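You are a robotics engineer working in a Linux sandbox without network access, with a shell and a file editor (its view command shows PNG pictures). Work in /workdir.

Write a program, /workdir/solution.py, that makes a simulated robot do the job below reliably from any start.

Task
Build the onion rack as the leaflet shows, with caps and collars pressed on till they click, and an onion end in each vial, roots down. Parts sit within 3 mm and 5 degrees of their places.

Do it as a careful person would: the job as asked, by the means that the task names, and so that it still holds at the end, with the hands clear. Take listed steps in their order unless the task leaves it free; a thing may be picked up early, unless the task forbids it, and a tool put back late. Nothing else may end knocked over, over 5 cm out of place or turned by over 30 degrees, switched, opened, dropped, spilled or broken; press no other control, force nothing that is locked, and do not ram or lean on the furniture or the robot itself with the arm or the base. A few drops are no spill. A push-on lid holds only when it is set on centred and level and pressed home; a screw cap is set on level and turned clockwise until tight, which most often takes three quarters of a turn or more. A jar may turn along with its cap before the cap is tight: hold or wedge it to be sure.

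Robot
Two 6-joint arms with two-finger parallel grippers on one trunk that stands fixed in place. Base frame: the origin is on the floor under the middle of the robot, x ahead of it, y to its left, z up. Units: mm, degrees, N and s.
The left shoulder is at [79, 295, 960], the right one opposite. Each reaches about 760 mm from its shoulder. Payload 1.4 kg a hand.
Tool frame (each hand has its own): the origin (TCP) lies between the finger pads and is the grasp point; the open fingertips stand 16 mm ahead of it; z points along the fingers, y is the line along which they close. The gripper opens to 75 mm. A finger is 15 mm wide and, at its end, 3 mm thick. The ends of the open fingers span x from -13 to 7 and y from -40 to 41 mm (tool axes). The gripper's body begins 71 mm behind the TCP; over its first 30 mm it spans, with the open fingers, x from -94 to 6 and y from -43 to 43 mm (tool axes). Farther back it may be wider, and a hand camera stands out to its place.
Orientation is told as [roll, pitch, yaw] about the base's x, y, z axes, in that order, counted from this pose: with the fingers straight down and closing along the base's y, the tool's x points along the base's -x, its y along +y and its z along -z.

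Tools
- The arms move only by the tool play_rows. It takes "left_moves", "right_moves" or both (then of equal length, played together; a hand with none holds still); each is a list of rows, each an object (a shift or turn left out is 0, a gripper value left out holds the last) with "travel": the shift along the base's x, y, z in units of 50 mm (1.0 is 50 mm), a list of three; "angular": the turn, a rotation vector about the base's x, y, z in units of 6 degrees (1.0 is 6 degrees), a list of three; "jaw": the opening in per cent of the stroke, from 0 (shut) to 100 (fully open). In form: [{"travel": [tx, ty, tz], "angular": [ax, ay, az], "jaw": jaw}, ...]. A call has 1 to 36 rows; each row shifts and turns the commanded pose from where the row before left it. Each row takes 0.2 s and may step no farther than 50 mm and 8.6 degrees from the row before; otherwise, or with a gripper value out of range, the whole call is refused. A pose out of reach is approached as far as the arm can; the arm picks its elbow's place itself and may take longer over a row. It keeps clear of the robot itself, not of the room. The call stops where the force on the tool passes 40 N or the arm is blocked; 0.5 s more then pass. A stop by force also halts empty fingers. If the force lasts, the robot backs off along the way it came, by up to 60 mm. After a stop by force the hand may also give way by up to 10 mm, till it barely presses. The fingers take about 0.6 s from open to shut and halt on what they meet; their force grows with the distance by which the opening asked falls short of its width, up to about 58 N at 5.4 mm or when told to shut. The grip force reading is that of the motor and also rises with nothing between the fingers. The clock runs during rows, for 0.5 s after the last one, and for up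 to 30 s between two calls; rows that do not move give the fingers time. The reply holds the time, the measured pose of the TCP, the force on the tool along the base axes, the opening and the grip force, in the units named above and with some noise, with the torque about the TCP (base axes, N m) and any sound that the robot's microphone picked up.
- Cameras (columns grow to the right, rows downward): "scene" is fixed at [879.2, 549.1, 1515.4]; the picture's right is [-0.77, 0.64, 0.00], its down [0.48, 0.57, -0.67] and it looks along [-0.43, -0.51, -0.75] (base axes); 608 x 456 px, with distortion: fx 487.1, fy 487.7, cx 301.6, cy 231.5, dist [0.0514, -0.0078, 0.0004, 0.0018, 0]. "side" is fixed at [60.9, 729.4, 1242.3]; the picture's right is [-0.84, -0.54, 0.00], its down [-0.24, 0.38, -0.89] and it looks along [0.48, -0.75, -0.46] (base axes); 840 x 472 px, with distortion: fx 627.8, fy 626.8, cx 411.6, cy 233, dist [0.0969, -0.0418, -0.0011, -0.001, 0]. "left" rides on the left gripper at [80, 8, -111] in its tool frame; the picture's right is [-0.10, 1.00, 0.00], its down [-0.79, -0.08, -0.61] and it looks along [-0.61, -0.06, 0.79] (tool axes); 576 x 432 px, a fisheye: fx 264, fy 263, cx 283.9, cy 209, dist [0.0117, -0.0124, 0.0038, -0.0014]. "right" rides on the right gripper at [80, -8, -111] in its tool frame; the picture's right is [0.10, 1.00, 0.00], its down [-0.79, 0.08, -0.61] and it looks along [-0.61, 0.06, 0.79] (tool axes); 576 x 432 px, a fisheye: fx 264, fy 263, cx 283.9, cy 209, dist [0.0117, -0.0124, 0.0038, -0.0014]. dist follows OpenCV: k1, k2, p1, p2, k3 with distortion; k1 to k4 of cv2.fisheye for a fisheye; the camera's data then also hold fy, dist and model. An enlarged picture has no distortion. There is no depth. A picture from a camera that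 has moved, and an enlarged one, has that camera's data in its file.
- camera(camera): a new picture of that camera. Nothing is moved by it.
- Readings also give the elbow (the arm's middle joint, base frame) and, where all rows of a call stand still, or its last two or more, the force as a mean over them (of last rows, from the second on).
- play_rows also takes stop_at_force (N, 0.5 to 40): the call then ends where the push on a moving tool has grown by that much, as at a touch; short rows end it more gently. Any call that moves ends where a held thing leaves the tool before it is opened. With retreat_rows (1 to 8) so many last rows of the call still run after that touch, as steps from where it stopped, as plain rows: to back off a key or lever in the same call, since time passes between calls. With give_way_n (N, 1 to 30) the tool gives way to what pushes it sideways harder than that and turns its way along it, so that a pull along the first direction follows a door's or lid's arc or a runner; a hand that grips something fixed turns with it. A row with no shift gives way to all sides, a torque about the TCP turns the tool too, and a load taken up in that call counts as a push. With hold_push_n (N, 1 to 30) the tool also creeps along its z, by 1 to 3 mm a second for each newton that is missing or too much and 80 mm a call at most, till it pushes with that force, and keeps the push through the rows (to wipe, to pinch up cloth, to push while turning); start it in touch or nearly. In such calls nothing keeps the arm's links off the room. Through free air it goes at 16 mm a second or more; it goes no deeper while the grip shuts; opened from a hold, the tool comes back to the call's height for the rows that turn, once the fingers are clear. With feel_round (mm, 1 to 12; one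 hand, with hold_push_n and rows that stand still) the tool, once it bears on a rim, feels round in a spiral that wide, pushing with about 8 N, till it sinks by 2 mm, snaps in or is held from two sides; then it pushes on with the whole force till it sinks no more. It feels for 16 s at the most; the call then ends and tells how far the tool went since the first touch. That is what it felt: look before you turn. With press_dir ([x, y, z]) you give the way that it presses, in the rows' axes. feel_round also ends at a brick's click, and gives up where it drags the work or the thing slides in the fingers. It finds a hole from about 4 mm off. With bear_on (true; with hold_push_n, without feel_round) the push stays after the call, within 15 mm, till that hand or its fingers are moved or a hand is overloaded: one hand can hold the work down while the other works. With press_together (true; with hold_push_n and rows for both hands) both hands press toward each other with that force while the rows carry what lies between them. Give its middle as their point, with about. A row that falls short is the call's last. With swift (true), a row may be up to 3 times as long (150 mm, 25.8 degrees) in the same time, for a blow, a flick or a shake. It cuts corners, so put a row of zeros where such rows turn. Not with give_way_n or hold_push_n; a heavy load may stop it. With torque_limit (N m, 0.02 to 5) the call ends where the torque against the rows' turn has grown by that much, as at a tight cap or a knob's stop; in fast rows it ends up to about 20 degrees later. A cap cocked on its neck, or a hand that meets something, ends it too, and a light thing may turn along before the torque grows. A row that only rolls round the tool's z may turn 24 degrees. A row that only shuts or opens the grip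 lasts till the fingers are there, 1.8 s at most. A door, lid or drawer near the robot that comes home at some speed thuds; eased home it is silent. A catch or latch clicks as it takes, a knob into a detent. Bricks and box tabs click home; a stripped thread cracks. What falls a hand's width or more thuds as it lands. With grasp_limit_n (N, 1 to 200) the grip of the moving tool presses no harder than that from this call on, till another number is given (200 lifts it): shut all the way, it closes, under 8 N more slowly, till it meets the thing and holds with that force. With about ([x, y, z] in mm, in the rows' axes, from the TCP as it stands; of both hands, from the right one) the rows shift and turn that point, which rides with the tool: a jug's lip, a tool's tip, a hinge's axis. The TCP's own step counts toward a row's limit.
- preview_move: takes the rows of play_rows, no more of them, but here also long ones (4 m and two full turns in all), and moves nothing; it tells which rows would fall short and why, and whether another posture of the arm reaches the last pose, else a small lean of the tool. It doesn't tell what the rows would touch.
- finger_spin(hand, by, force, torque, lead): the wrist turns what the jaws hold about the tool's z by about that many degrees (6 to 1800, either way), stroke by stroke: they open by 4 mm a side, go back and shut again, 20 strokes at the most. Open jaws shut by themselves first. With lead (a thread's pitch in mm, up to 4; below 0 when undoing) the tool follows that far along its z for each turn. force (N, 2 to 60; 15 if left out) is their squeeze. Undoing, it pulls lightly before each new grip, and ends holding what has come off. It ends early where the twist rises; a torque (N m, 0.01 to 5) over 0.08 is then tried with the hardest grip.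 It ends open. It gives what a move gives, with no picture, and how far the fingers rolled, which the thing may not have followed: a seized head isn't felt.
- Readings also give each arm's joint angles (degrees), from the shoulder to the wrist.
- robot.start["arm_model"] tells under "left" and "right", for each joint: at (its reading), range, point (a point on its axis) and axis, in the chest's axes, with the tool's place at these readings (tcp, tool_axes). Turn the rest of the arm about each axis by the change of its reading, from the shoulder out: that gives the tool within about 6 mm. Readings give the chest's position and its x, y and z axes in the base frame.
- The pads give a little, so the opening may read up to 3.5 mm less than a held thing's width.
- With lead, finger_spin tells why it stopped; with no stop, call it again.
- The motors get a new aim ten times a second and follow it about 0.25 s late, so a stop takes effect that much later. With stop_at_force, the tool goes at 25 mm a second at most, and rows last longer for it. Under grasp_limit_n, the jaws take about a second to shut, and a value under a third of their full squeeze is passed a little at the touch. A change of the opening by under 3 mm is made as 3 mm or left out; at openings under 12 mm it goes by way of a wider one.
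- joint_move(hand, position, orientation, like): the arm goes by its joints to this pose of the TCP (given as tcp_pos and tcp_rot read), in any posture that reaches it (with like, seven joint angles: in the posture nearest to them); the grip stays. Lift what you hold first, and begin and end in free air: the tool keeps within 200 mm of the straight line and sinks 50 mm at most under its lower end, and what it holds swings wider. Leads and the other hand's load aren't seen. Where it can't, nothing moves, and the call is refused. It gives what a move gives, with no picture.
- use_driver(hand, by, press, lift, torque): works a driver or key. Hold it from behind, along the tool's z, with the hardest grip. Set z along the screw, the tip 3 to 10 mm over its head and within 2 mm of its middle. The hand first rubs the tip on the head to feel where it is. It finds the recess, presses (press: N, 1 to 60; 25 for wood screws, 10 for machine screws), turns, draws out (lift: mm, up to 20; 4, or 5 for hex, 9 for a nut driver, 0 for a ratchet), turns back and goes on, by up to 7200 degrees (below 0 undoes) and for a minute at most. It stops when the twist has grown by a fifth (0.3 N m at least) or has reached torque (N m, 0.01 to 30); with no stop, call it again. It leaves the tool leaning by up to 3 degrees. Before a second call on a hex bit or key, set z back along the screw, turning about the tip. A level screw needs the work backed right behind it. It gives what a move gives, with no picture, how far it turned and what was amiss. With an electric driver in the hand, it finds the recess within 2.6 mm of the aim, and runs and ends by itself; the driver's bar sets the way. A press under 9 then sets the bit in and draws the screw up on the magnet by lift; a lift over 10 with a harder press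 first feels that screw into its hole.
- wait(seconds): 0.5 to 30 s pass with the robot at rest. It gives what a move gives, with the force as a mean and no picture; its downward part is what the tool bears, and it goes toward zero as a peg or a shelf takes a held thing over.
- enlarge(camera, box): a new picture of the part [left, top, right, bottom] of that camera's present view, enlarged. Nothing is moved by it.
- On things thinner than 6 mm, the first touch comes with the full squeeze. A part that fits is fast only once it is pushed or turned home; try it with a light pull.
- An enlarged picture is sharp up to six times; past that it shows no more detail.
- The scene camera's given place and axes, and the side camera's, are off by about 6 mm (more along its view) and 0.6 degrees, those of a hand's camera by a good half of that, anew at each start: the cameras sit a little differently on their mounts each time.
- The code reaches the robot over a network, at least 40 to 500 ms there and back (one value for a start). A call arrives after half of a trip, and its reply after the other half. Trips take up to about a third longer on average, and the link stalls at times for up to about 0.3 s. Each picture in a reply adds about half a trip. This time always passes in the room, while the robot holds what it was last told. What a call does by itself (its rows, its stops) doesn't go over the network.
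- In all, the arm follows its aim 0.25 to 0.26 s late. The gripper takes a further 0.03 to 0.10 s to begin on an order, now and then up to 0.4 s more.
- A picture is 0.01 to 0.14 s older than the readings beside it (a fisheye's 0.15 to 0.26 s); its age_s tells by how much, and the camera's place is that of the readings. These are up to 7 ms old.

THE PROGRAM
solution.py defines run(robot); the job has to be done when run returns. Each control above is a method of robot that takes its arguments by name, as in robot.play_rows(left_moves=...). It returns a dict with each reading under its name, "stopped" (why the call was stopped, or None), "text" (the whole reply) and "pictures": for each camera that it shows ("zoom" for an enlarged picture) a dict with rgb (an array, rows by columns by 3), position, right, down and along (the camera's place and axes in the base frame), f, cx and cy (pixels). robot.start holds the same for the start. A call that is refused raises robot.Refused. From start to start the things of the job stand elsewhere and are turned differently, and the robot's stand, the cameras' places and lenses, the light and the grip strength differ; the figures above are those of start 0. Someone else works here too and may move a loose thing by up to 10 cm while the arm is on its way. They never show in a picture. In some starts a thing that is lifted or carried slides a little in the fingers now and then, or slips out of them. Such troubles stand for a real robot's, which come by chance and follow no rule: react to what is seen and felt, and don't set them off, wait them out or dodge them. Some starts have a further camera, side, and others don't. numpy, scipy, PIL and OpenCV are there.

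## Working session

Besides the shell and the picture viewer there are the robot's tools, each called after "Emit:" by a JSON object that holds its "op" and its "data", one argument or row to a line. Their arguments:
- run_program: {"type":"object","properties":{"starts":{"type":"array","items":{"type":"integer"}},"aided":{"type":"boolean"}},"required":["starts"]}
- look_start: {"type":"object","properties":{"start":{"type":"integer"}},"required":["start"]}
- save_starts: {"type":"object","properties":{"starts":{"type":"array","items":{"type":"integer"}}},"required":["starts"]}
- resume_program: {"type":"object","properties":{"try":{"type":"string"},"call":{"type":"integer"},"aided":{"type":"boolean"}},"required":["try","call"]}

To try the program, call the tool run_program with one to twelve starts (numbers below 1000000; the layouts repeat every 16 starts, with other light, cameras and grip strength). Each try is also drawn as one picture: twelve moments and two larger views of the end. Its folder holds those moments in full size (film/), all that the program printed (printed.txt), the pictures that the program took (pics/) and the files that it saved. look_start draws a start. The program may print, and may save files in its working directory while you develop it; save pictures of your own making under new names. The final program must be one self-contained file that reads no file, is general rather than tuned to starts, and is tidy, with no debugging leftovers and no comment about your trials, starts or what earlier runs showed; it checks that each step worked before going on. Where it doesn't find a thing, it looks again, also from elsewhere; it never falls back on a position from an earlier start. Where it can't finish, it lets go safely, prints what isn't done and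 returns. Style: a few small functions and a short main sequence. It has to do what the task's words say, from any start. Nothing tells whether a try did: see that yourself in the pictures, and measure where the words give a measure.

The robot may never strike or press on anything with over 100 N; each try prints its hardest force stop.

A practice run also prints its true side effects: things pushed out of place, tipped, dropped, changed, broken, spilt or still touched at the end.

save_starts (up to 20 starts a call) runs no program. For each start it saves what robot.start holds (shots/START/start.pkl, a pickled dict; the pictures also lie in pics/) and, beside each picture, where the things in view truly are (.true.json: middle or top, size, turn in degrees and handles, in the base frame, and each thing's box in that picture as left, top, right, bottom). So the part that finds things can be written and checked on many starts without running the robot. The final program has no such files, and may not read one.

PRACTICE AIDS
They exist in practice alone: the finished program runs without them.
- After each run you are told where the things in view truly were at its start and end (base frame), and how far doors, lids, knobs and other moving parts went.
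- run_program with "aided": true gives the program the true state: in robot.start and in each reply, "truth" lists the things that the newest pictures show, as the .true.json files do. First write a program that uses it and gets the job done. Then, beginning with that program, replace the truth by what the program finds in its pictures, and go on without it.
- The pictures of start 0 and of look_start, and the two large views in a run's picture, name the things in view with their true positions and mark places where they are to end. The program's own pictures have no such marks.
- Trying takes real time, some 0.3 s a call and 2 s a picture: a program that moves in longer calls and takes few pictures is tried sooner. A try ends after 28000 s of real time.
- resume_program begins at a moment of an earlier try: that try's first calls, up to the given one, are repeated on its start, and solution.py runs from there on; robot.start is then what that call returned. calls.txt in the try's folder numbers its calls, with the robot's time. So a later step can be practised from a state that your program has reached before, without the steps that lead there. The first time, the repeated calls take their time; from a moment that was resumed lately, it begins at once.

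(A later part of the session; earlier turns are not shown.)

```bash
cd /workdir; cat src/4_arm.py src/5_survey.py
```

```text
# ---------------------------------------------------------------- the arms

UPPER, FORE, WRIST = 264.0, np.array([245.0, 0, 60]), 74.0
TOOL = turn('y', 90) @ shift(44, 0, 166.3)
LIMITS = np.array([[-100, -45, 0, -88, -88, -118], [100, 100, 150, 88, 88, 118]])
# How far each motor trails its command, and each link its motor.
FRICTION = np.array([0.18, 0.62, 0.33, 0.25, 0.34, 0.36])
PLAY = np.array([0.13, 0, 0, 0, 0.07, 0.07])
STIFFNESS = np.array([80.0, 80, 80, 10, 10, 10])
FULL_GAP = 75.0
FINGERTIP = np.array([6.0, 1.5, 16.0])
# A finger's corners as (x, distance from its pad, z) in tool axes.
FINGER = np.array([(x, y, z) for x, thick, z in [(6.5, 2.5, 16), (-6.5, 2.5, 16), (7, 6, -10), (-29, 6, -10),
                                                 (7, 23, -52), (-60, 16, -38), (7, 23, -62), (-98, 23, -50)]
                   for y in (0, thick)])


def hand_pieces(gap):
    """The corners of the two fingers and of the gripper's body in tool axes."""
    fingers = [(FINGER + [0, gap / 2, 0]) * [1, side, 1] for side in (-1, 1)]
    half = max(45, gap / 2 + 25)
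    return fingers + [np.array([(x, y, z) for x in (8, -98) for y in np.linspace(-half, half, 7) for z in (-58, -88)])]


def forward(q):
    """The tool's pose, seen from the shoulder's foot, for the joint angles."""
    a, b, c, d, e, f = np.moveaxis(q, -1, 0)
    return (turn('z', a) @ shift(20, 0, 0) @ turn('y', b) @ shift(0, 0, UPPER) @ turn('y', c - 90) @ shift(FORE)
            @ turn('y', d) @ shift(WRIST, 0, 0) @ turn('z', e) @ turn('x', f) @ TOOL)


def inverse(pose):
    """The joint angles for tool poses, or as near as the arm reaches, and how far they are inside its limits."""
    hand = pose @ inv(TOOL)
    a = np.degrees(np.arctan2(hand[..., 1, 3], hand[..., 0, 3]))
    hand = turn('z', -a) @ hand
    pitch = np.arctan2(-hand[..., 2, 0], hand[..., 0, 0])
    e, f = np.degrees([np.arcsin(np.clip(hand[..., 1, 0], -1, 1)), np.arctan2(-hand[..., 1, 2], hand[..., 1, 1])])
    out, up = hand[..., 0, 3] - 20 - WRIST * np.cos(pitch), hand[..., 2, 3] + WRIST * np.sin(pitch)
    fore = norm(FORE)
    beyond = np.maximum(np.hypot(out, up) - (UPPER + fore - 1.5), 0)
    span = np.hypot(out, up) - beyond
    bend = np.degrees(np.arccos(np.clip((span ** 2 - UPPER ** 2 - fore ** 2) / (2 * UPPER * fore), -1, 1)))
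    lean = np.arccos(np.clip((UPPER ** 2 + span ** 2 - fore ** 2) / (2 * UPPER * span), -1, 1))
    b, c = np.degrees(np.arctan2(out, up) - lean), bend + np.degrees(np.arctan2(FORE[2], FORE[0]))
    d = np.degrees(pitch) - (b + c - 90)
    q = np.stack([a, b, c, d, e, f], -1)
    return q, np.minimum(bend - 9 - beyond, np.minimum(q - LIMITS[0], LIMITS[1] - q).min(-1))


class Arm:
    """One arm with its gripper and camera. Its poses are true ones: the readings, corrected by the calibration."""

    def __init__(self, robot, side):
        self.robot, self.side, self.sign = robot, side, 1 if side == 'left' else -1
        self.reply, self.jaw, self.load, self.clicks = robot.start, 100.0, None, 0
        joints = np.array(self.reply['arm_model'][side]['point']) + self.reply['chest position']
        self.foot = self.shoulder = shift(*joints[0, :2], joints[1, 2])
        self.zero, self.flex = np.zeros(6), np.eye(4)
        self.mount = self.given_mount = inv(self.reading) @ View(self.reply['pictures'][side]).pose
        self.q = self.joints(self.reading)
        self.restart()

    @property
    def reading(self):
        roll, pitch, yaw = self.reply[self.side + '_tcp_rot']
        spin = turn('z', yaw) @ turn('y', pitch) @ turn('x', roll) @ turn('y', 180)
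        return shift(self.reply[self.side + '_tcp_pos']) @ spin

    @property
    def gap(self):
        return self.reply[self.side + '_finger_gap']

    @property
    def pose(self):
        return self.true(self.q)

    def joints(self, reading):
        return inverse(inv(self.shoulder) @ reading)[0]

    def true(self, q):
        return self.foot @ forward(q + self.zero) @ self.flex

    def solve(self, pose):
        q, slack = inverse(inv(self.foot) @ pose @ inv(self.flex))
        return q - self.zero, slack

    def restart(self):
        """Takes the arm to be commanded to where it stands, as it is after a stop."""
        self.aim, self.target, self.lag, self.way = self.reading, self.q, np.zeros(6), np.zeros(6)

    def play(self, path, gap=None, **options):
        """Sends the arm through joint angles, a row each, and tells whether it got through without a stop."""
        rows = []
        self.jaw = self.jaw if gap is None else float(np.clip(100 * gap / FULL_GAP, 0, 100))
        for q in path:
            self.way, self.target = np.clip(self.way + (q - self.target) / 0.06, -1, 1), q
            aim = self.shoulder @ forward(q + self.lag + (FRICTION + PLAY) * self.way)
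            step, self.aim = gap_between(self.aim, aim), aim
            count = int(max(norm(step[:3]) / 48, norm(step[3:]) / 8.3)) + 1
            step = step / count / [50, 50, 50, 6, 6, 6]
            rows += count * [{'travel': step[:3].tolist(), 'angular': step[3:].tolist(), 'jaw': self.jaw}]
        for first in range(0, len(rows), 36):
            self.reply = self.robot.play_rows(**{self.side + '_moves': rows[first:first + 36]}, **options)
            self.clicks += any(word in str(self.reply.get('heard')) for word in ('snap', 'click'))
            motors = self.joints(self.reading)
            self.q = np.clip(self.q, motors - PLAY, motors + PLAY)
            if self.reply['stopped'] or 'short by' in self.reply['text']:
                self.restart()
                return False
        return True

    def route(self, start, end, pace, straight):
        """Joint angles from one pose to another, about pace mm apart, easing in and out."""
        step = gap_between(start, end)
        count = int(max(norm(step[:3]), norm(step[3:]) * 5) / pace * 1.5) + 1
        shares = (1 - np.cos(np.linspace(0, np.pi, count + 1)[1:])) / 2
        if straight:
            return self.solve(np.array([displaced(start, share * step) for share in shares]))[0]
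        return np.outer(1 - shares, self.solve(start)[0]) + np.outer(shares, self.solve(end)[0])

    def glide(self, pose, pace=40.0, straight=True, **options):
        path = self.route(self.true(self.target), pose, pace, straight)
        return self.play([*path, path[-1], path[-1]], **options)

    def bear(self, steps, point):
        """Goes through steps, each a pose, the force to push with there through a point of the tool, and its rows."""
        path = [self.target]
        for pose, force, rows in steps:
            q = self.solve(pose)[0]
            spots = carry(self.true(q + 0.01 * np.vstack([np.zeros(6), np.eye(6)])), [point])[:, 0]
            torque = np.degrees((spots[1:] - spots[0]) / 0.01 @ force) / 1000
            path += list(np.linspace(path[-1], q + np.degrees(torque / STIFFNESS), rows + 1)[1:])
        return self.play([*path[1:], path[-1]])

    def relax(self):
        """Stops pushing, and stays where the arm is."""
        rows = int(np.abs(self.target - self.q).max() / 2) + 2
        self.play(np.linspace(self.target, self.q, rows + 1)[1:])

    def rest(self):
        """Learns by how much the arm, hanging free, is off its target."""
        self.lag, self.target = self.lag + self.target - self.q, self.q

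    def descend(self, pose, heights):
        """Comes down over a pose through free air by stages, each of which corrects the error of the one before."""
        for height in heights:
            self.rest()
            self.glide(raised(pose, height), 10)

    def view(self, picture):
        """Makes a view of this hand's picture, with the true camera pose and the hand masked."""
        view = View(picture)
        view.q = self.joints(view.pose @ inv(self.given_mount)) + self.q - self.joints(self.reading)
        view.pose = self.true(view.q) @ self.mount
        for piece in hand_pieces(self.gap):
            view.cover(carry(view.pose @ inv(self.mount), piece))
        return view

    def look(self, points=None, margin=12):
        """Takes a wide picture, or an enlarged one round the points."""
        if points is None:
            return self.view(self.robot.camera(camera=self.side)['pictures'][self.side])
        wide = View(self.robot.start['pictures'][self.side])
        wide.pose = self.pose @ self.mount
        pixels, size = wide.project(points), np.array(wide.rgb.shape[1::-1])
        half = np.clip(np.ptp(pixels, axis=0).max() / 2 + margin, 50, 170)
        centre = np.clip((pixels.min(0) + pixels.max(0)) / 2, half, size - half)
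        box = [int(edge) for edge in (*(centre - half), *(centre + half))]
        return self.view(self.robot.enlarge(camera=self.side, box=box)['pictures']['zoom'])

    def find_fingertips(self):
        """Corrects the camera's place on the hand from where it sees the two open fingertips."""
        tips = np.array([(FINGERTIP + [0, self.gap / 2, 0]) * [1, side, 1] for side in (-1, 1)])
        view = self.look(carry(self.pose, tips), 25)
        view.pose = self.given_mount
        bright = ndimage.gaussian_filter(view.rgb.max(2).astype(float), 0.8)
        seen = []
        for u, v in view.project(tips).astype(int):
            half = int(0.085 * view.focal[0])
            left, top = max(u - half, 0), max(v - half, 0)
            patch = bright[top:v + half, left:u + half]
            labels, _ = ndimage.label(patch < np.percentile(patch, [3, 60]) @ [0.6, 0.4])
            rows, columns = np.nonzero(labels == np.bincount(labels[-1], labels[-1] > 0).argmax())
            seen.append([left + columns[rows <= rows.min() + 0.004 * view.focal[0]].mean(), top + rows.min() - 0.5])
        fit = least_squares(lambda x: (view.project(tips + x) - seen).ravel(), np.zeros(3))
        if np.abs(fit.fun).max() > 0.007 * view.focal[0] or norm(fit.x) > 16:
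            return False
        self.mount = shift(-fit.x) @ self.given_mount
        return True

    def calibrate(self, sightings, base):
        """Fits the joints' zero errors to sightings of the base, each the joint angles and the camera's pose as seen
        from the base. Returns where this arm finds the base, starting from a rough pose."""
        q, seen = (np.array(column) for column in zip(*sightings))
        spread = np.r_[[1, 1, 1.5, 3, 3, 3], [1.5] * 3, [0.6] * 3, [60, 60, 10, 0.01, 0.01, 15]]

        def misfit(x):
            x = x * spread
            cameras = self.shoulder @ forward(q + x[:6]) @ twist(x[6:12]) @ self.mount
            errors = np.array([gap_between(a, b) for a, b in zip(cameras, displaced(base, x[12:]) @ seen)])
            return np.r_[(errors / [1.5, 1.5, 1.5, 0.3, 0.3, 0.3]).ravel(), x / spread]

        x = least_squares(misfit, np.zeros(18), loss='soft_l1').x * spread
        self.zero, self.flex = x[:6], twist(x[6:12])
        return displaced(base, x[12:])

# ---------------------------------------------------------------- finding things

def colours(view):
    """Redness, greenness and brightness of each pixel, as logarithms relative to the table top."""
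    if not hasattr(view, 'colours'):
        r, g, b = np.moveaxis(np.log(cv2.GaussianBlur(view.rgb.astype(np.float32), (0, 0), 1.0) + 6), 2, 0)
        channels = np.dstack([r - b, g - (r + b) / 2, (r + g + b) / 3])
        pixels = view.project(grid((400, 620), (-420, 350), 10, TABLE))
        values = sample(channels, pixels)[view.shows(pixels)]
        view.colours = channels - np.median(values[values[:, 2] >= np.percentile(values[:, 2], 40)], axis=0)
    return view.colours


def grid(xs, ys, step, z):
    x, y = np.meshgrid(np.arange(*xs, step), np.arange(*ys, step), indexing='ij')
    return np.dstack([x, y, np.full(x.shape, z)])


def spot_base(view, level):
    """A first idea of the base's pose: the best place for a slate-coloured rectangle with lighter surroundings."""
    points = grid((200, 800), (-450, 400), 5, level + 22)
    pixels = view.project(points)
    red, _, bright = np.moveaxis(sample(colours(view), pixels), 2, 0)
    slate = (((red < -0.2) & (bright < -0.3)) - 0.4) * view.shows(pixels)
    best = (-np.inf,)
    for yaw in range(0, 180, 5):
        distance = Thing('base', turn('z', yaw)).distance(grid((-190, 191), (-190, 191), 5, 14))
        merit = cv2.filter2D(slate, -1, (distance <= 0) - 0.7 * (distance > 10) * (distance < 30), borderType=0)
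        best = max(best, (merit.max(), yaw, *points.reshape(-1, 3)[merit.argmax()]))
    return shift(*best[2:4], level) @ turn('z', best[1])


def fit_base(view, guesses):
    """The base's pose in a picture, from the first of the guesses that leads to a good fit, or None."""
    for pose in guesses:
        base = Thing('base', pose)
        for spread, reach, turns in ([15] * 3 + [4] * 3, 45, range(-9, 10, 3)), *[([6] * 3 + [2] * 3, 10, [0])] * 2:
            move, share = align(view, [base], shift(base.middle), spread, reach, turns=turns)
            base.pose = move @ base.pose
        if share > 0.8:
            return base.pose
    return None


def viewpoint(arm, target, heading, pitch, height, aside=0):
    """A pose with the tool at the height from which the camera sees the target well above the fingers, or as near to
    that as the arm reaches."""
    pose = tool_pose([0, 0, height], heading, pitch)
    eye, sight = (pose @ arm.mount)[:3, 3], pose[:3, :3] @ [-0.3, aside, 0.95]
    pose = shift(target - eye - sight * (target[2] - eye[2]) / sight[2]) @ pose
    inward = (arm.foot[:3, 3] - pose[:3, 3]) * [1, 1, 0]
    poses = shift(np.outer(np.linspace(0, 0.4, 21), inward)) @ pose
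    return poses[np.minimum(arm.solve(poses)[1], 8).argmax()]


def level(pose):
    """The pose stood upright on the table."""
    return shift(*pose[:2, 3], TABLE) @ turn('z', yaw_of(pose))


def lookouts(arm):
    """Poses from which an arm's camera overlooks the table."""
    return [tool_pose([x, arm.sign * y, z], arm.sign * heading, pitch) for x, y, z, heading, pitch in
            [(420, 70, 970, -10, 18), (470, 310, 980, -5, 22), (350, 350, 950, 0, 0), (350, 130, 950, 0, 0)]]


def base_lookouts(arm, base):
    """Poses from which an arm's camera sees the base, in postures that differ widely."""
    centre = base[:3, 3]
    bearing = np.degrees(np.arctan2(*(centre - arm.foot[:3, 3])[1::-1]))
    poses = [viewpoint(arm, centre, bearing + arm.sign * swing, pitch, TABLE + height, arm.sign * aside) for
             swing, pitch, height, aside in [(-30, 10, 160, 0.2), (-25, 35, 160, -0.2), (0, 25, 230, 0),
                                             (45, 35, 160, 0.2), (45, 5, 170, -0.2)]]
    return [pose for pose in poses if arm.solve(pose)[1] > 3]


def park(arm, things=()):
    pose = tool_pose([270, arm.sign * 380, 1000], 0, 0)
    if norm(gap_between(arm.pose, pose)) > 30:
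        travel(arm, pose, things)


def calibrate(arm, base=None):
    """Calibrates an arm on the base, whose pose the first arm finds. Returns that pose and the views taken."""
    views, sightings, tips_found, seen = [], [], False, base
    poses = lookouts(arm)
    while poses:
        arm.glide(poses.pop(0), straight=False)
        tips_found = tips_found or arm.find_fingertips()
        views.append(arm.look())
        guesses = [seen] if sightings else (spot_base(views[-1], TABLE + off) for off in (0, 18, -18, 36, -36))
        pose = fit_base(views[-1], guesses)
        if pose is None:
            continue
        if not sightings:
            seen = level(pose)
            poses += base_lookouts(arm, seen)
        sightings.append((views[-1].q, inv(pose) @ views[-1].pose))
        seen = arm.calibrate(sightings, level(seen))
    park(arm)
    if len(sightings) < 3 or not tips_found:
        raise Trouble(f'the {arm.side} arm could not calibrate itself on the base')
    base = level(seen) if base is None else base
    if base[:3, 0] @ seen[:3, 0] < 0:
        seen = seen @ turn('z', 180)
    arm.foot = base @ inv(seen) @ arm.shoulder
    for view in views:
        view.pose = arm.true(view.q) @ arm.mount
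    return base, views
```

```bash
cd /workdir; cat src/6_plan.py src/7_job.py
```

```text
# ---------------------------------------------------------------- planning grasps and ways

Grip = namedtuple('Grip', 'gap force headings holds')
ROUND, SQUARE, OBLONG = np.arange(0, 360, 10)[:, None], np.arange(0, 360, 10).reshape(4, 9), np.array([[90], [270]])
# Headings in one column are alike by the part's symmetry. A hold is x and z in the part, z in the tool, the part's
# width there and what speaks against it.
GRIPS = {
    'post': Grip(42, 60, SQUARE, [(0, 49, 7, 26, 0), (0, 71, 8, 12, 2)]),
    'rail': Grip(50, 60, OBLONG, [(0, 12, 7, 25, 0), (-56, 12, 7, 25, 1), (56, 12, 7, 25, 1)]),
    'cap': Grip(40, 60, ROUND, [(0, 13, 8, 24, 0), (0, 14, 12, 24, 0.5)]),
    'vial': Grip(46, 30, ROUND, [(0, 84, 8, 32, 0), (0, 70, 8, 32, 0.5)]),
    'collar': Grip(48, 60, ROUND, [(0, 15.5, 8, 34, 0)]),
    'onion': Grip(28, 4, ROUND, [(0, 105, 13, 12, 0), (0, 75, 13, 12, 1)]),
}
PITCHES = np.arange(-120, 121, 5)


def hand_balls(gap):
    """Balls, each (x, y, z, radius) in tool axes, that fill the hand and its camera."""
    balls = [(88, y, -120, 16) for y in (-8, 8)] + [(x, 0, -123, 9) for x in (25, 45, 65)]
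    balls += [(x, y, -72, 19) for x in (-84, -57, -31, -5) for y in (-32, 0, 32)]
    balls += [(-43, 0, z, radius) for z, radius in ((-105, 38), (-140, 38), (-190, 52))]
    for z, back, radius in (14.7, 6.5, 1.3), (8, 13, 1.8), (0, 20, 2.5), (-10, 29, 4), (-22, 40, 7), (-44, 85, 13):
        for x in np.linspace(6.5 - radius, radius - back, 3 + back // 20 if back > 10 else 3):
            balls += [(x, side * (gap / 2 + radius), z, radius) for side in (-1, 1)]
    return np.array(balls, float)


def part_balls(thing):
    """Small balls on a part's corners and rims."""
    points = [outline(hx, hy, radius, z, 14)[0] for hx, hy, radius, *ends in thing.solids for z in ends]
    return np.pad(carry(thing.pose, np.vstack(points)), ((0, 0), (0, 1)))


def room(poses, balls, things):
    """How far each ball, at each pose, is from the table and the things."""
    centres = carry(poses, balls[:, :3])
    distance = centres[..., 2] - TABLE
    for thing in things:
        distance = np.minimum(distance, thing.distance(centres))
    return distance - balls[:, 3]


@lru_cache
def grasps(kind):
    """The tool poses, in a part's axes, that hold it, and what speaks against each; both as [symmetry, grasp]."""
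    grip, poses, costs = GRIPS[kind], [], []
    for x, z, depth, width, cost in grip.holds:
        poses.append(tool_pose([x, 0, z], grip.headings[..., None], PITCHES) @ shift(0, 0, -depth))
        balls = hand_balls(width + 0.5)
        fouled = (Thing(kind, np.eye(4)).distance(carry(poses[-1], balls[:, :3])) < balls[:, 3]).any(-1)
        if kind == 'rail':
            poses[-1][1] = turn('z', 180) @ poses[-1][0]
            fouled[:] = np.abs(PITCHES - 30) > 30
        costs.append(np.where(fouled, np.inf, cost))
    count = len(grip.headings)
    return np.stack(poses, 2).reshape(count, -1, 4, 4), np.stack(costs, 2).reshape(count, -1)


def strain(arm, poses, balls, things, lift):
    """What speaks against tool poses: joints near their limits, a leaning hand and things close by."""
    q, slack = arm.solve(poses)
    slack = np.minimum(slack, arm.solve(raised(poses, lift))[1] + 6)
    costs = np.full(slack.shape, np.inf)
    usable = (slack > 2) & (poses[..., 2, 2] < 0.3)
    free = room(poses[usable], balls, things)
    costs[usable] = (np.where(free.min(-1) > 0.8, 0.5 * np.exp(-np.maximum(free, 0) / 4).sum(-1), np.inf)
                     + 6 * np.exp(-slack[usable] / 6) + ((poses[usable][:, 2, 0] + 0.25) / 0.5) ** 2
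                     + (q[usable][:, 4] / 50) ** 2 + (q[usable][:, 5] / 70) ** 2)
    return costs


def rate(arm, kind, pose, things):
    """The cost of each grasp on a part at a pose."""
    poses, costs = grasps(kind)
    usable = np.isfinite(costs)
    near = [thing for thing in things if thing.distance(pose[None, :3, 3])[0] < 330]
    costs = costs.copy()
    costs[usable] += strain(arm, pose @ poses[usable], hand_balls(GRIPS[kind].gap), near, 30)
    return costs


Move = namedtuple('Move', 'cost arm grasp goal')


def best_move(arms, kind, start, goal, rated):
    """The best arm and grasp to take a part from one pose to another, and the goal turned to suit that grasp.

    rated(arm, pose) gives the costs of the grasps there.
    """
    moves = []
    for arm in arms:
        first, second = rated(arm, start), rated(arm, goal)
        total = first.min(0) + second.min(0)
        k = total.argmin()
        poses = grasps(kind)[0][:, k]
        grasp = poses[first[:, k].argmin()]
        moves.append(Move(total[k], arm, grasp, goal @ poses[second[:, k].argmin()] @ inv(grasp)))
    return min(moves, key=lambda move: move.cost)


def travel(arm, pose, things):
    """Takes the hand, with its load, up, over the things and down to a pose."""
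    balls = hand_balls(max(arm.gap, arm.jaw * FULL_GAP / 100))
    if arm.load:
        balls = np.vstack([balls, part_balls(arm.load)])
    start = arm.true(arm.target)

    def way(height, straight, paces):
        above = [raised(end, max(0, height - end[2, 3])) for end in (start, pose)]
        legs = zip((start, *above), (*above, pose), paces, (True, straight, True))
        return np.clip(np.vstack([arm.route(*leg) for leg in legs]), *LIMITS)

    def shortfall(path):
        poses = arm.true(path)
        free = room(poses, balls, things).min(1)
        wanted = [free[end] + 0.25 * norm(poses[:, :2, 3] - poses[end, :2, 3], axis=1) for end in (0, -1)]
        jump = np.abs(np.diff(path, axis=0)).max()
        return max(0, (np.minimum(np.minimum(*wanted), 20) - free).max() - 1) + 100 * (jump > 8)

    best = (np.inf,)
    for height, straight in product(np.arange(min(start[2, 3], pose[2, 3]), 1080, 20), (False, True)):
        best = min(best, (shortfall(way(height, straight, (8, 8, 8))), height, straight))
        if best[0] == 0:
            break
    path = way(*best[1:], (25, 40, 25))
    if not arm.play([*path, path[-1], path[-1]]):
        raise Trouble(f'the {arm.side} arm was stopped on its way')
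    arm.rest()


# ---------------------------------------------------------------- handling parts

# For each kind in the leaflet's order: its places along the base, its foot's height there, and how far it sinks
# from its first touch.
Seat = namedtuple('Seat', 'places height depth')
SEATS = {
    'post': Seat(SOCKETS, 14, 14),
    'rail': Seat((0,), 72, 22),
    'cap': Seat(SOCKETS, 84, 10),
    'vial': Seat(WELLS, 14, 70),
    'collar': Seat(WELLS, 95, 7),
    'onion': Seat(WELLS, 17, 97),
}


class Bench:
    """The arms, and what is known of the rack so far, the loose parts and the fixtures round them."""

    def __init__(self, robot):
        self.arms = [Arm(robot, side) for side in ('left', 'right')]
        self.rack, self.loose, self.fixtures = [], [], []

    def things(self, *but):
        return [thing for thing in self.rack + self.loose + self.fixtures if thing not in but]

    def place(self, goal):
        """Where a pose that is given in the base's axes lies."""
        return self.rack[0].pose @ goal


def corners(thing):
    return part_balls(thing)[:, :3]


def held(arm):
    """The part in the hand, where it is now."""
    return Thing(arm.load.kind, arm.pose @ arm.load.pose)


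def look_round(arm, things):
    return arm.look(None if things[0].kind == 'rail' else np.vstack([corners(thing) for thing in things]))


def refit(view, things, others, pivot, spread, reach, turns=(0,), least=0.5):
    """Corrects the poses of things, as one body, from a picture, and tells whether they were seen."""
    move, share = align(view, things, pivot, spread, reach, others, turns)
    if share < 0.8:
        moved = [Thing(thing.kind, move @ thing.pose, thing.solids) for thing in things]
        again, better = align(view, moved, move @ pivot, spread, reach, others)
        move, share = (again @ move, better) if better > share else (move, share)
    if share > least:
        for thing in things:
            thing.pose = move @ thing.pose
    return share > least


def pick(bench, arm, part, grasp):
    """Lines the hand up over a loose part, grips it and lifts it."""
    grip = GRIPS[part.kind]
    for other in bench.arms:
        if other is not arm:
            park(other, bench.things())
    yaw = 0.01 if grip.headings is ROUND and tilt_of(part.pose) < 45 else 4
    arm.jaw = 100 * grip.gap / FULL_GAP
    travel(arm, raised(part.pose @ grasp, 45), bench.things())
    for heights, reach in ([22], 12), ([9, 0], 3):
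        if not refit(look_round(arm, [part]), [part], bench.things(part), shift(part.middle),
                     [6, 6, 2, 0.3, 0.3, yaw], reach, least=0.3):
            raise Trouble(f'a {part.kind} is not where it was seen')
        arm.descend(part.pose @ grasp, heights)
    arm.load = Thing(part.kind, inv(arm.pose) @ part.pose)
    arm.play([arm.target] * 6, gap=0, grasp_limit_n=grip.force)
    bench.loose.remove(part)
    arm.glide(raised(arm.pose, 30), 10)
    arm.rest()


def look_at_load(arm, view, others=()):
    """Corrects the load's pose in the hand from a picture. It turns most easily about the line of the grip."""
    tool = view.pose @ inv(arm.mount)
    part = Thing(arm.load.kind, tool @ arm.load.pose)
    pivot = tool @ shift(0, 0, 8) @ turn('x', 90)
    turns = (0,) if part.height < 30 else (-8, -4, 0, 4, 8)
    seen = refit(view, [part], others, pivot, [2, 2, 1.5, 1.5, 1.5, 3], 5, turns, least=0.3)
    arm.load.pose = inv(tool) @ part.pose
    return seen


def sight(bench, arm, goal, reach):
    """Corrects what is known of the load and of the rack from one picture of both."""
    rim = raised(bench.place(goal), SEATS[arm.load.kind].depth)
    view = look_round(arm, [held(arm), Thing('mouth', rim, [(28, 28, 0, -10, 0)])])
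    if not look_at_load(arm, view, bench.rack):
        raise Trouble(f'the {arm.load.kind} is not in the hand as it was gripped')
    if not refit(view, bench.rack, [held(arm)], shift(rim[:3, 3]), [4, 4, 3, 0.5, 0.5, 1], reach):
        raise Trouble('the rack is not where it was seen')


def tool_for(arm, goal, height=0, aside=(0, 0, 0), spin=(0, 0, 0)):
    """The tool's pose that has the load's foot at a height over its goal, moved aside and turned about that foot."""
    return displaced(raised(goal, height), np.r_[aside, spin]) @ inv(arm.load.pose)


def height_over(arm, goal):
    return held(arm).pose[2, 3] - goal[2, 3]


def hook_in(arm, goal, depth, attempt):
    """Dips the foot's leading edge into its hole, draws it against the wall and stands the part up."""
    way = (arm.foot - goal)[:3, 3] * [1, 1, 0]
    if arm.load.kind == 'post':
        diagonals = [goal[:3, :3] @ [a, b, 0] for a in (-1, 1) for b in (-1, 1)]
        way = sorted(diagonals, key=lambda diagonal: -diagonal @ way)[attempt % 3 // 2]
    way = way / norm(way)
    lean = 8 * np.cross(Z, way)
    start = tool_for(arm, goal, depth, -7 * way, lean)
    arm.descend(start, [13, 7])
    arm.rest()
    arm.bear([(start, -2 * Z, 4), (tool_for(arm, goal, depth - 1, spin=lean), 2 * way - 2.5 * Z, 6),
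              (tool_for(arm, goal, depth - 3), 1.5 * way - 2.5 * Z, 5),
              (tool_for(arm, goal, depth - 12), -2 * Z, 4)], arm.load.pose[:3, 3])


def drop_on(arm, goal, depth, attempt):
    """Lowers the load straight onto its chamfered seat."""
    aside = (attempt > 1) * 1.5 * turn('z', 135 * attempt)[:3, 0]
    arm.descend(tool_for(arm, goal, depth, aside), [10, 4.5])
    arm.rest()
    arm.bear([(tool_for(arm, goal, depth - 3, aside), 0 * Z, 3), (tool_for(arm, goal, max(0, depth - 10), aside), -2 * Z, 4)],
             arm.load.pose[:3, 3])


def sink(arm, goal, depth):
    """Lowers a part that has entered its hole, and rocks it about the hole's mouth if it catches."""
    foot = arm.load.pose[:3, 3]
    for rock in 0, 2, 3.5:
        steps, height = [], height_over(arm, goal)
        if rock:
            mouth = shift(goal[:3, 3] + (depth - 6) * Z)
            for angle in np.arange(20) * 40:
                cone = twist(np.r_[0, 0, 0, min(1, angle / 360) * rock * turn('z', angle)[:3, 0]])
                steps.append((mouth @ cone @ inv(mouth) @ tool_for(arm, goal, height - 3), -2.5 * Z, 1))
        elif height > 25:
            steps.append((tool_for(arm, goal, 14), 0 * Z, 10))
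        arm.bear(steps + [(tool_for(arm, goal, 2), -2 * Z, 5)], foot)
        if height_over(arm, goal) < 4.5:
            return True
    return False


def press(arm, goal):
    """Presses the load home, harder and harder until it clicks."""
    foot, pose = arm.load.pose[:3, 3], arm.pose
    for force in 12, 19, 26, 32:
        if arm.clicks or not arm.bear([(pose, -force * Z, 4), (pose, -force * Z, 2)], foot):
            break
    arm.bear([(pose, -2 * Z, 5)], foot)
    return arm.clicks > 0


def release(arm):
    arm.relax()
    arm.play([arm.target] * 2, gap=GRIPS[arm.load.kind].gap)
    arm.load = None
    arm.glide(raised(arm.pose, 35), 10)
    arm.rest()


def insert(bench, arm, goal):
    """Sets the load into its place on the rack and lets go of it."""
    kind = arm.load.kind
    depth = SEATS[kind].depth
    travel(arm, tool_for(arm, bench.place(goal), depth + 18), bench.things())
    arm.clicks = 0
    for attempt in range(6):
        sight(bench, arm, goal, 4 if attempt else 10)
        place = bench.place(goal)
        (hook_in if kind in ('post', 'vial') else drop_on)(arm, place, depth, attempt)
        if height_over(arm, place) < depth - 4 and (press(arm, place) if kind in ('cap', 'collar') else sink(arm, place, depth)):
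            release(arm)
            bench.rack.append(Thing(kind, place))
            return
        arm.relax()
        arm.glide(raised(arm.pose, depth + 17 - height_over(arm, place)), 8)
        arm.rest()
    raise Trouble(f'a {kind} does not go into its place')
```

```bash
cd /workdir/dev; for f in logger.py hooks.py exp9.py dbg.py says.py track.py fits.py t_plan.py t4.py t5.py load.py; do echo "### $f"; cat $f; done; cat ../lib_truth.py ../build.sh ../mont.py
```

```text
### logger.py
import cv2, pickle as _pk, time as _tm
class Logged:
    """Development wrapper: keeps every call and reply (without pixels)."""
    def __init__(s, robot):
        s._r = robot; s.start = robot.start; s.Refused = robot.Refused; s.n = 0
        s._f = open('log.pkl', 'wb'); s._put('start', {}, robot.start)
    def _put(s, name, kw, r):
        r = dict(r); r['pictures'] = {c: {**{k: v for k, v in p.items() if k != 'rgb'}, 'png': cv2.imencode('.png', p['rgb'])[1]} for c, p in r.get('pictures', {}).items()}
        _pk.dump((s.n, name, kw, r), s._f); s._f.flush()
    def note(s, **kw):
        _pk.dump((s.n, 'note', kw, {}), s._f); s._f.flush()
    def __getattr__(s, name):
        def call(**kw):
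            s.n += 1
            r = getattr(s._r, name)(**kw); s._put(name, kw, r); return r
        return call
### hooks.py


# ---- development hooks
np.set_printoptions(precision=1, suppress=True, linewidth=200)
KINDS = {'slate base': 'base', 'square post': 'post', 'vial rail': 'rail', 'growing vial': 'vial', 'green onion end': 'onion', 'post cap': 'cap', 'vial collar': 'collar'}
_align = align
_dbg = dict(n=0, robot=None)


def align(view, things, pivot, spread, reach, others=(), turns=(0,)):
    move, share = _align(view, things, pivot, spread, reach, others, turns)
    if _dbg['robot'] is not None and hasattr(view, 'q'):
        _dbg['robot'].note(what='align', pose=view.pose, things=[(t.kind, t.pose, t.solids) for t in things], others=[(t.kind, t.pose, t.solids) for t in others],
                           pivot=pivot, spread=spread, reach=reach, move=move, share=share, pic=view.number, tool=view.tool, gap=view.gap)
    return move, share


_view = Arm.view
def _numbered(self, picture):
    view = _view(self, picture); view.number = self.robot.n; view.tool = view.pose @ inv(self.mount); view.gap = self.gap
    return view
Arm.view = _numbered


def say(*a):
    _dbg['robot'].note(what='say', text=' '.join(str(x) for x in a))


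def true_survey(robot, bench):
    truth = list(robot.start['truth'])
    for a in bench.arms: park(a)
    base = None
    for a in bench.arms:
        base, views = calibrate(a, base)
        robot.note(what='cal', side=a.side, zero=a.zero, flex=a.flex, mount=a.mount, foot=a.foot, base=base)
    b = [t for t in truth if t['name'] == 'slate base'][0]
    B = shift(*b['centre'][:2], 740) @ turn('z', b['yaw'])
    if B[:3, 0] @ base[:3, 0] < 0: B = B @ turn('z', 180)
    W = base @ inv(B)
    if base[1, 0] < 0: base = base @ turn('z', 180)
    bench.rack = [Thing('base', base)]
    for t in truth:
        k = KINDS[t['name']]; P = W @ shift(t['centre']) @ turn('z', t['yaw'])
        if k == 'onion': P = P @ turn('x', -90)
        if k != 'base': bench.loose.append(Thing(k, P @ shift(0, 0, -SHAPES[k][-1][4] / 2)))
    bench.fixtures = [Thing('platform', shift(0, 0, 700), [(165, 440, 0, 0, 150)])]
    _dbg['robot'] = robot


def _traced(name):
    f = globals()[name]
    def g(arm, goal, *a):
        r = f(arm, goal, *a); say(' ', name, a, '->', r, gap_between(goal, held(arm).pose), 'F', arm.reply[arm.side + '_ft_force'], 'gap', arm.gap)
        return r
    globals()[name] = g


for _n in ('hook_in', 'drop_on', 'sink', 'press'):
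    _traced(_n)
_lal = look_at_load
def look_at_load(arm, view, others=()):
    before = arm.load.pose; r = _lal(arm, view, others); say('  load', r, gap_between(before, arm.load.pose)); return r
### exp9.py


def run(robot):
    robot=Logged(robot); bench=Bench(robot); true_survey(robot,bench)
    a=bench.arms[1]; on=[t for t in bench.loose if t.kind=='onion']
    for h,p,z in((0,25,830),(50,45,830)):
        P=viewpoint(a,on[1].middle,h,p,z); travel(a,P,bench.things()); v=a.look(np.vstack([corners(t) for t in on[:3]])); refit(v,on,[],shift(on[1].middle),[5,5,2,.3,.3,3],10)
    for kind,seat in SEATS.items():
        if kind=='onion': break
        for x in seat.places:
            G=bench.place(shift(x,0,seat.height)); opts=[]
            for part in [t for t in bench.loose if t.kind==kind]:
                oth=bench.things(part); opts.append((best_move(bench.arms,kind,part.pose,G,lambda a,P:rate(a,kind,P,oth)),part))
            if not opts: continue
            m,part=min(opts,key=lambda o:o[0].cost); a=m.arm
            say(kind,x,a.side,'cost %.1f pitch %.0f'%(m.cost,180-tilt_of(m.goal@m.grasp)),m.grasp[:3,3])
            if not np.isfinite(m.cost): continue
            try:
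                pick(bench,a,part,m.grasp); say('  gap',a.gap,'load',gap_between(inv(m.grasp),a.load.pose))
                insert(bench,a,inv(bench.rack[0].pose)@m.goal)
                look_round(a,bench.rack[-1:])
            except Trouble as e:
                say('TROUBLE',e); print(e); a.look()
                if a.load or kind in('post','rail'): return
    for a in bench.arms: park(a,bench.things())
### dbg.py
"""Offline helpers."""
import sys; sys.path[:0]=['/workdir','/workdir/dev']
from lib import *
from load import load
from mont import mont
np.set_printoptions(precision=2,suppress=True,linewidth=170)
def draw(view,things,others=(),col=(255,0,0),img=None,s=1):
    if img is None:
        img=cv2.resize(view.rgb,None,fx=s,fy=s,interpolation=cv2.INTER_CUBIC)
    pts,_,_=visible_edges(view,things,others)
    for u,v in (view.project(pts)+.5)*s-.5:
        cv2.circle(img,(int(round(u)),int(round(v))),0 if s*view.focal[0]<500 else 1,col,-1)
    return img
class Fake:
    def __init__(s,start): s.start=start
def tpose(t,h):
    return shift(np.array(t['centre'])-[0,0,h/2])@turn('z',t.get('turn',0))
def survey_of(key):
    """views with calibrated poses, base, arms, truth moved into the program's world"""
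    L=load(key); st=L[0][3]; arms={s:Arm(Fake(st),s) for s in('left','right')}; views=[]; truth=[]
    pics={'left':[],'right':[]}
    for n,name,kw,r in L:
        for t in r.get('truth',[]):
            if not any(t['name']==s['name'] and t['centre']==s['centre'] for s in truth): truth.append(t)
        if name=="play_rows":
            a=arms["left" if "left_moves" in kw else "right"]; a.reply=r; m=a.joints(a.reading); a.q=np.clip(a.q,m-PLAY,m+PLAY)
        if name=="camera": r["pictures"][kw["camera"]]["state"]=(arms[kw["camera"]].reply,arms[kw["camera"]].q)
        if name=='camera': pics[kw['camera']].append(r['pictures'][kw['camera']])
        if name=='note' and kw.get('what')=='cal':
            a=arms[kw['side']]; a.zero,a.flex,a.mount,a.foot=kw['zero'],kw['flex'],kw['mount'],kw['foot']; base=kw['base']
            for p in pics[kw['side']]:
                a.reply,a.q=p["state"]; v=a.view(p); v.side=a.side; views.append(v)
    b=[t for t in truth if t['name']=='slate base'][0]
    B=shift(*b['centre'][:2],740)@turn('z',b['yaw'])
    if B[:3,0]@base[:3,0]<0: B=B@turn('z',180)
    W=base@inv(B)
    kinds={'slate base':'base','square post':'post','vial rail':'rail','growing vial':'vial','green onion end':'onion','post cap':'cap','vial collar':'collar'}
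    things=[]
    for t in truth:
        k=kinds[t['name']]; h=SHAPES[k][-1][4]
        P=W@shift(t['centre'])@turn('z',t['yaw'])
        if k=='onion': P=P@turn('x',-90)
        things.append(Thing(k,P@shift(0,0,-h/2)))
    return views,base,arms,things
def trace(key,side,first=0,last=10**9):
    """commanded (accumulated) and read joint angles per call"""
    L=load(key,pixels=False); a=Arm(Fake({**L[0][3],'pictures':load_start_pics(key)}),side); aim=a.reading; out=[]
    for n,name,kw,r in L[1:]:
        if name=='play_rows' and side+'_moves' in kw:
            path=[]
            for row in kw[side+'_moves']:
                aim=displaced(aim,np.r_[np.array(row.get('travel',[0,0,0]))*50,np.array(row.get('angular',[0,0,0]))*6]); path.append(a.joints(aim))
            a.reply=r
            if first<=n<=last: out.append((n,np.array(path),a.joints(a.reading),r,kw))
            if r['stopped']: aim=a.reading
        elif name=='note' and first<=n<=last: out.append((n,None,None,None,kw))
    return out
def load_start_pics(key):
    import pickle,load as _l
    r=pickle.load(open(_l.rundir(key)+'/log.pkl','rb'))[3]
    return {c:{**p,'rgb':cv2.imdecode(p['png'],1)} for c,p in r['pictures'].items()}
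### says.py
import sys; sys.path.insert(0,'/workdir/dev')
from load import load
lo,hi=(int(sys.argv[2]),int(sys.argv[3])) if len(sys.argv)>3 else (0,10**9)
for n,name,kw,r in load(sys.argv[1],pixels=False):
    if not lo<=n<=hi: continue
    if name=='note' and kw.get('what')=='say': print(n,kw['text'])
    if name=='note' and kw.get('what')=='align' and '-a' in sys.argv: print('   ',kw['pic'],'align',[t[0] for t in kw['things']][:2],'%.2f'%kw['share'])
    if name!='note' and (r.get('stopped') or 'short by' in r.get('text','')): print(n,name,'STOP',r.get('stopped'),[l for l in r['text'].split('\n') if 'short' in l])
### track.py
"""track.py RUN lo hi word: the true place of the named thing nearest the working hand, call by call"""
import sys,numpy as np
from load import load
lo,hi,word=int(sys.argv[2]),int(sys.argv[3]),sys.argv[4]; side='left'
for n,name,kw,r in load(sys.argv[1],False):
    if name=='play_rows': side='left' if 'left_moves' in kw else 'right'; tcp=r[side+'_tcp_pos']
    if not lo<=n<=hi: continue
    if name=='note' and kw.get('what')=='say': print('     ',kw['text'][:140])
    if name=='note': continue
    T=sorted([t for t in r.get('truth',[]) if word in t['name']],key=lambda t:np.linalg.norm(np.subtract(t['centre'],tcp)))
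    t=T and (T[0]['centre'],T[0]['yaw'],T[0]['tilt'])
    if name=='play_rows': print(n,len(kw[side+'_moves']),tcp,r[side+'_tcp_rot'],'gap',r[side+'_finger_gap'],t,r.get('heard',''),r['stopped'] or '')
    else: print(n,name,t)
### fits.py
"""fits.py run first last [cols scale]: draws the fits (blue before, red after) in the pictures of those calls"""
from dbg import *
L=load(sys.argv[1]); lo,hi=int(sys.argv[2]),int(sys.argv[3]); pics={}; ims={}
for n,name,kw,r in L:
    if not lo<=n<=hi: continue
    if name in('camera','enlarge'):
        pics[n]=list(r['pictures'].values())[0]; ims[n]=pics[n]['rgb'].copy(); cv2.putText(ims[n],str(n),(4,20),0,.7,(255,0,255),2); line=0
    if name=='note' and kw.get('what')=='align' and kw['pic'] in pics:
        v=View(pics[kw['pic']]); v.pose=kw['pose']
        for piece in hand_pieces(kw['gap']): v.cover(carry(kw['tool'],piece))
        oth=[Thing(*t) for t in kw['others']]
        try:
            if '-b' in sys.argv: draw(v,[Thing(*t) for t in kw['things']],oth,(0,80,255),ims[kw['pic']])
            draw(v,[Thing(k,kw['move']@p,s) for k,p,s in kw['things']],oth,(255,0,0),ims[kw['pic']])
        except Exception as e: print(e)
        line+=1; cv2.putText(ims[kw['pic']],'%s %.2f'%(kw['things'][0][0],kw['share']),(4,20+22*line),0,.7,(255,0,255),2)
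a=[x for x in sys.argv[4:] if x[0]!='-']
mont(list(ims.values()),'/tmp/m1.png',int(a[0]) if a else 4,float(a[1]) if len(a)>1 else .8)
### t_plan.py
from dbg import *
import pickle,time,os
from lib_truth import truth
kinds={'slate base':'base','square post':'post','vial rail':'rail','growing vial':'vial','green onion end':'onion','post cap':'cap','vial collar':'collar'}
def scene(i):
    os.chdir('/workdir'); T=truth(i); st=pickle.load(open(f'shots/{i}/start.pkl','rb')); things=[]
    for t in T:
        k=kinds[t['name']]; P=shift(t['centre'])@turn('z',t['yaw'])
        if k=='onion': P=P@turn('x',-90)
        things.append(Thing(k,P@shift(0,0,-SHAPES[k][-1][4]/2)))
    return [Arm(Fake(st),s) for s in('left','right')],things
def describe(p): return '%d/%d'%(np.degrees(np.arctan2(-p[0,1],p[1,1])),np.degrees(np.arctan2(p[2,0],-p[2,2]))*-1)
if __name__=='__main__':
  for i in range(16):
    arms,things=scene(i); base=[t for t in things if t.kind=='base'][0]; B=base.pose
    if B[1,0]<0: B=B@turn('z',180)
    things.append(Thing('x',shift(0,0,700),[(165,440,0,0,150)]))
    out=[]; t0=time.time()
    for kind,xs,z in(('post',SOCKETS,14),('rail',[0],72),('cap',SOCKETS,84),('vial',WELLS,14),('collar',WELLS,95),('onion',WELLS,42)):
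        parts=[t for t in things if t.kind==kind]; parts.sort(key=lambda t:t.middle[1]); out.append('|'+kind)
        for p,x in zip(parts,xs):
            oth=[t for t in things if t is not p]; G=B@shift(x,0,z)
            m=best_move(arms,kind,p.pose,G,lambda a,P:rate(a,kind,P,oth))
            out.append('%s%.1f(%s>%s)'%(m.arm.side[0],m.cost,describe(p.pose@m.grasp),describe(m.goal@m.grasp)) if np.isfinite(m.cost) else 'X[%s]'%','.join('%d'%np.isfinite(rate(a,kind,P,oth)).any() for P in(p.pose,G) for a in arms))
            p.pose=G
    print(i,*out,'%.1fs'%(time.time()-t0))
### t4.py
from dbg import *
ims=[]
for k in sys.argv[1:]:
    views,base,arms,things=survey_of(k)
    G=grid((150,950),(-700,600),1.6,TABLE); st=[]
    for v in views:
        px=v.project(G); c=sample(v.rgb.astype(np.float32),px); c[~v.shows(px)]=np.nan
        c[norm(G-v.eye,axis=2)>650]=np.nan; st.append(c)
    import warnings; warnings.simplefilter('ignore')
    m=np.nan_to_num(np.nanmedian(st,axis=0)).astype(np.uint8)[::-1,::-1].copy()
    for x in range(200,950,100): cv2.line(m,(0,int((950-x)/1.6)),(8,int((950-x)/1.6)),(255,0,0)); cv2.putText(m,str(x),(10,int((950-x)/1.6)+4),0,.35,(255,0,0))
    for y in range(-600,600,100): cv2.putText(m,str(y),(int((600-y)/1.6)-10,495),0,.35,(255,0,0)); cv2.line(m,(int((600-y)/1.6),478),(int((600-y)/1.6),485),(255,0,0))
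    ims.append(m)
mont(ims,'/tmp/m1.png',2,1)
### t5.py
from dbg import *
def score(views,things,blur=1.0):
    s=n=0
    for v in views:
        pts,d,_=visible_edges(v,things,())
        if len(pts)<10: continue
        px,ac=v.edge_pixels(pts,d)
        if not hasattr(v,'sl') or v.sl[0]!=blur: v.sl=(blur,v.slopes(blur))
        du,dv=(sample(x,px) for x in v.sl[1])
        c=norm(du*ac[:,:1]+dv*ac[:,1:],axis=1)-norm(dv*ac[:,:1]-du*ac[:,1:],axis=1)
        s+=np.clip(c/.8,-1,1).sum(); n+=len(c)
    return s/n
if __name__=='__main__':
  from scipy.optimize import minimize
  views,base,arms,things=survey_of('007_start22')
  def mk(x): return [Thing('leaflet',shift(x[0],x[1],740)@turn('z',x[2])@turn('y',x[3]),[(1,x[4],0,0,x[5])])]
  best=max((score(views,mk([675,-150,-3,l,210,h]),3),l,h) for l in range(20,60,4) for h in(280,297,320,340,360,380)); print(best)
  x=np.array([675,-150,-3,best[1],210,best[2]],float)
  for b in(3,1.2):
    r=minimize(lambda z:-score(views,mk(x+z*[4,4,1,1,4,4]),b),np.zeros(6),method='Nelder-Mead',options=dict(initial_simplex=np.r_[np.zeros((1,6)),np.eye(6)*1.5],maxfev=250)); x=x+r.x*[4,4,1,1,4,4]; print(x,r.fun)
  mont([draw(v,mk(x)) for v in [views[i] for i in (0,4,6,11,13,16)]],'/tmp/m1.png',3,1)
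### load.py
import cv2, pickle, glob, os, numpy as np
from PIL import Image
def rundir(k):
    return sorted(glob.glob(f'/workdir/runs/{k}*'))[0] if isinstance(k,str) else sorted(glob.glob(f'/workdir/runs/{k:03d}_*'))[0]
def load(k, pixels=True):
    d=rundir(k); out=[]; cnt={}
    with open(d+'/log.pkl','rb') as f:
        while True:
            try: n,name,kw,r=pickle.load(f)
            except EOFError: break
            if pixels:
                for c,p in r.get('pictures',{}).items():
                    if 'png' in p: p['rgb']=cv2.imdecode(p['png'],1)
                    else:
                        k=cnt.get(c,0); cnt[c]=k+1
                        p['rgb']=np.array(Image.open(sorted(glob.glob(f'{d}/pics/*_{c}.png'))[k]).convert('RGB'))
            out.append((n,name,kw,r))
    return out
import json,glob,pickle
def truth(i):
    seen=[]
    for f in sorted(glob.glob(f'shots/{i}/pics/*.true.json')):
        for t in json.load(open(f))['things']:
            if not any(t['name']==s['name'] and t['centre']==s['centre'] for s in seen): seen.append(t)
    return sorted(seen,key=lambda t:(t['name'],t['centre'][1]))
#!/bin/bash
# usage: build.sh [extra dev files...]  -> solution.py ; dev/lib.py holds the sources alone
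cd /workdir; cat src/*.py > dev/lib.py; cat dev/lib.py "$@" > solution.py; python3 -m py_compile solution.py
import sys
from PIL import Image, ImageDraw
def mont(files,out,cols=2,scale=1.0,label=True):
    ims=[Image.open(f).convert('RGB') if isinstance(f,str) else Image.fromarray(f) for f in files]
    ims=[i.resize((int(i.width*scale),int(i.height*scale)),Image.LANCZOS) if scale!=1 else i for i in ims]
    w=max(i.width for i in ims);h=max(i.height for i in ims)
    rows=(len(ims)+cols-1)//cols
    W=Image.new('RGB',(w*cols,h*rows))
    for j,i in enumerate(ims):
        W.paste(i,((j%cols)*w,(j//cols)*h))
        if label and isinstance(files[j],str): ImageDraw.Draw(W).text(((j%cols)*w+3,(j//cols)*h+3),files[j].split('/')[-1],fill=(255,0,255))
    W.save(out)
if __name__=='__main__':
    mont(sys.argv[4:],sys.argv[1],int(sys.argv[2]),float(sys.argv[3]))
```

```bash
cd /workdir/dev; ls ../runs; for s in 17 22 19; do echo "== $s"; python says.py 015_start$s 80 115; done
```

```text
002_start0
003_start0
004_start0
004_start4
005_start0
006_start0
006_start4
007_start16
007_start17
007_start18
007_start19
007_start20
007_start21
007_start22
007_start23
008_start20
009_start22
010_start22
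011_start22
012_start17
012_start22
013_start17
013_start19
013_start22
013_start24
014_start17
014_start24
015_start17
015_start19
015_start22
015_start24
== 17
83 rail 0 right cost 0.6 pitch 20 [-0.  -2.4 18.6]
92 play_rows STOP stopped in row 6 (right hand): the held thing left the tool; the commanded pose is now the measured one []
92   gap 0.0 load [-3.6  1.8 -0.9 -0.  -0.8 -0.2]
94   load False [ 0. -0.  0. -0. -0.  0.]
94 TROUBLE the rail is not in the hand as it was gripped
== 22
83 rail 0 right cost 0.7 pitch 25 [-0.  -3.  18.3]
92   gap 25.9 load [-1.3 -0.5 -0.5  0.1 -0.1  0.2]
94   load True [-1.3  0.2  0.8 -0.3  0.3 -0.4]
97   drop_on (22, 0) -> None [ 1.9  4.6 17.   1.7 -0.1  0.3] F [3.2, 2.6, 5.0] gap 25.8
100   sink (22,) -> False [-1.1  0.3 12.   1.   0.8  0.3] F [-1.0, -2.4, 8.2] gap 23.8
103   load False [ 0.  0.  0.  0.  0. -0.]
103 TROUBLE the rail is not in the hand as it was gripped
== 19
82   hook_in (14, 0) -> None [ 0.1  0.4  1.8 -0.3  0.   0.2] F [0.2, 0.8, 3.3] gap 25.1
83   sink (14,) -> True [ 0.1  0.3  1.8 -0.3  0.   0.2] F [-0.4, -0.1, 3.1] gap 25.1
87 rail 0 right cost 0.9 pitch 30 [ 0.   3.5 18.1]
96   gap 22.3 load [ 0.4 -1.8  1.3  0.2  0.4  0.2]
98   load True [ 1.2 -0.2 -0.5  0.7 -0.9 -0.1]
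101   drop_on (22, 0) -> None [ 5.3  1.4 25.5  0.5 -1.2 -0.3] F [-0.7, 0.3, 9.2] gap 22.1
104   load False [ 0.  0.  0. -0. -0.  0.]
104 TROUBLE the rail is not in the hand as it was gripped
```

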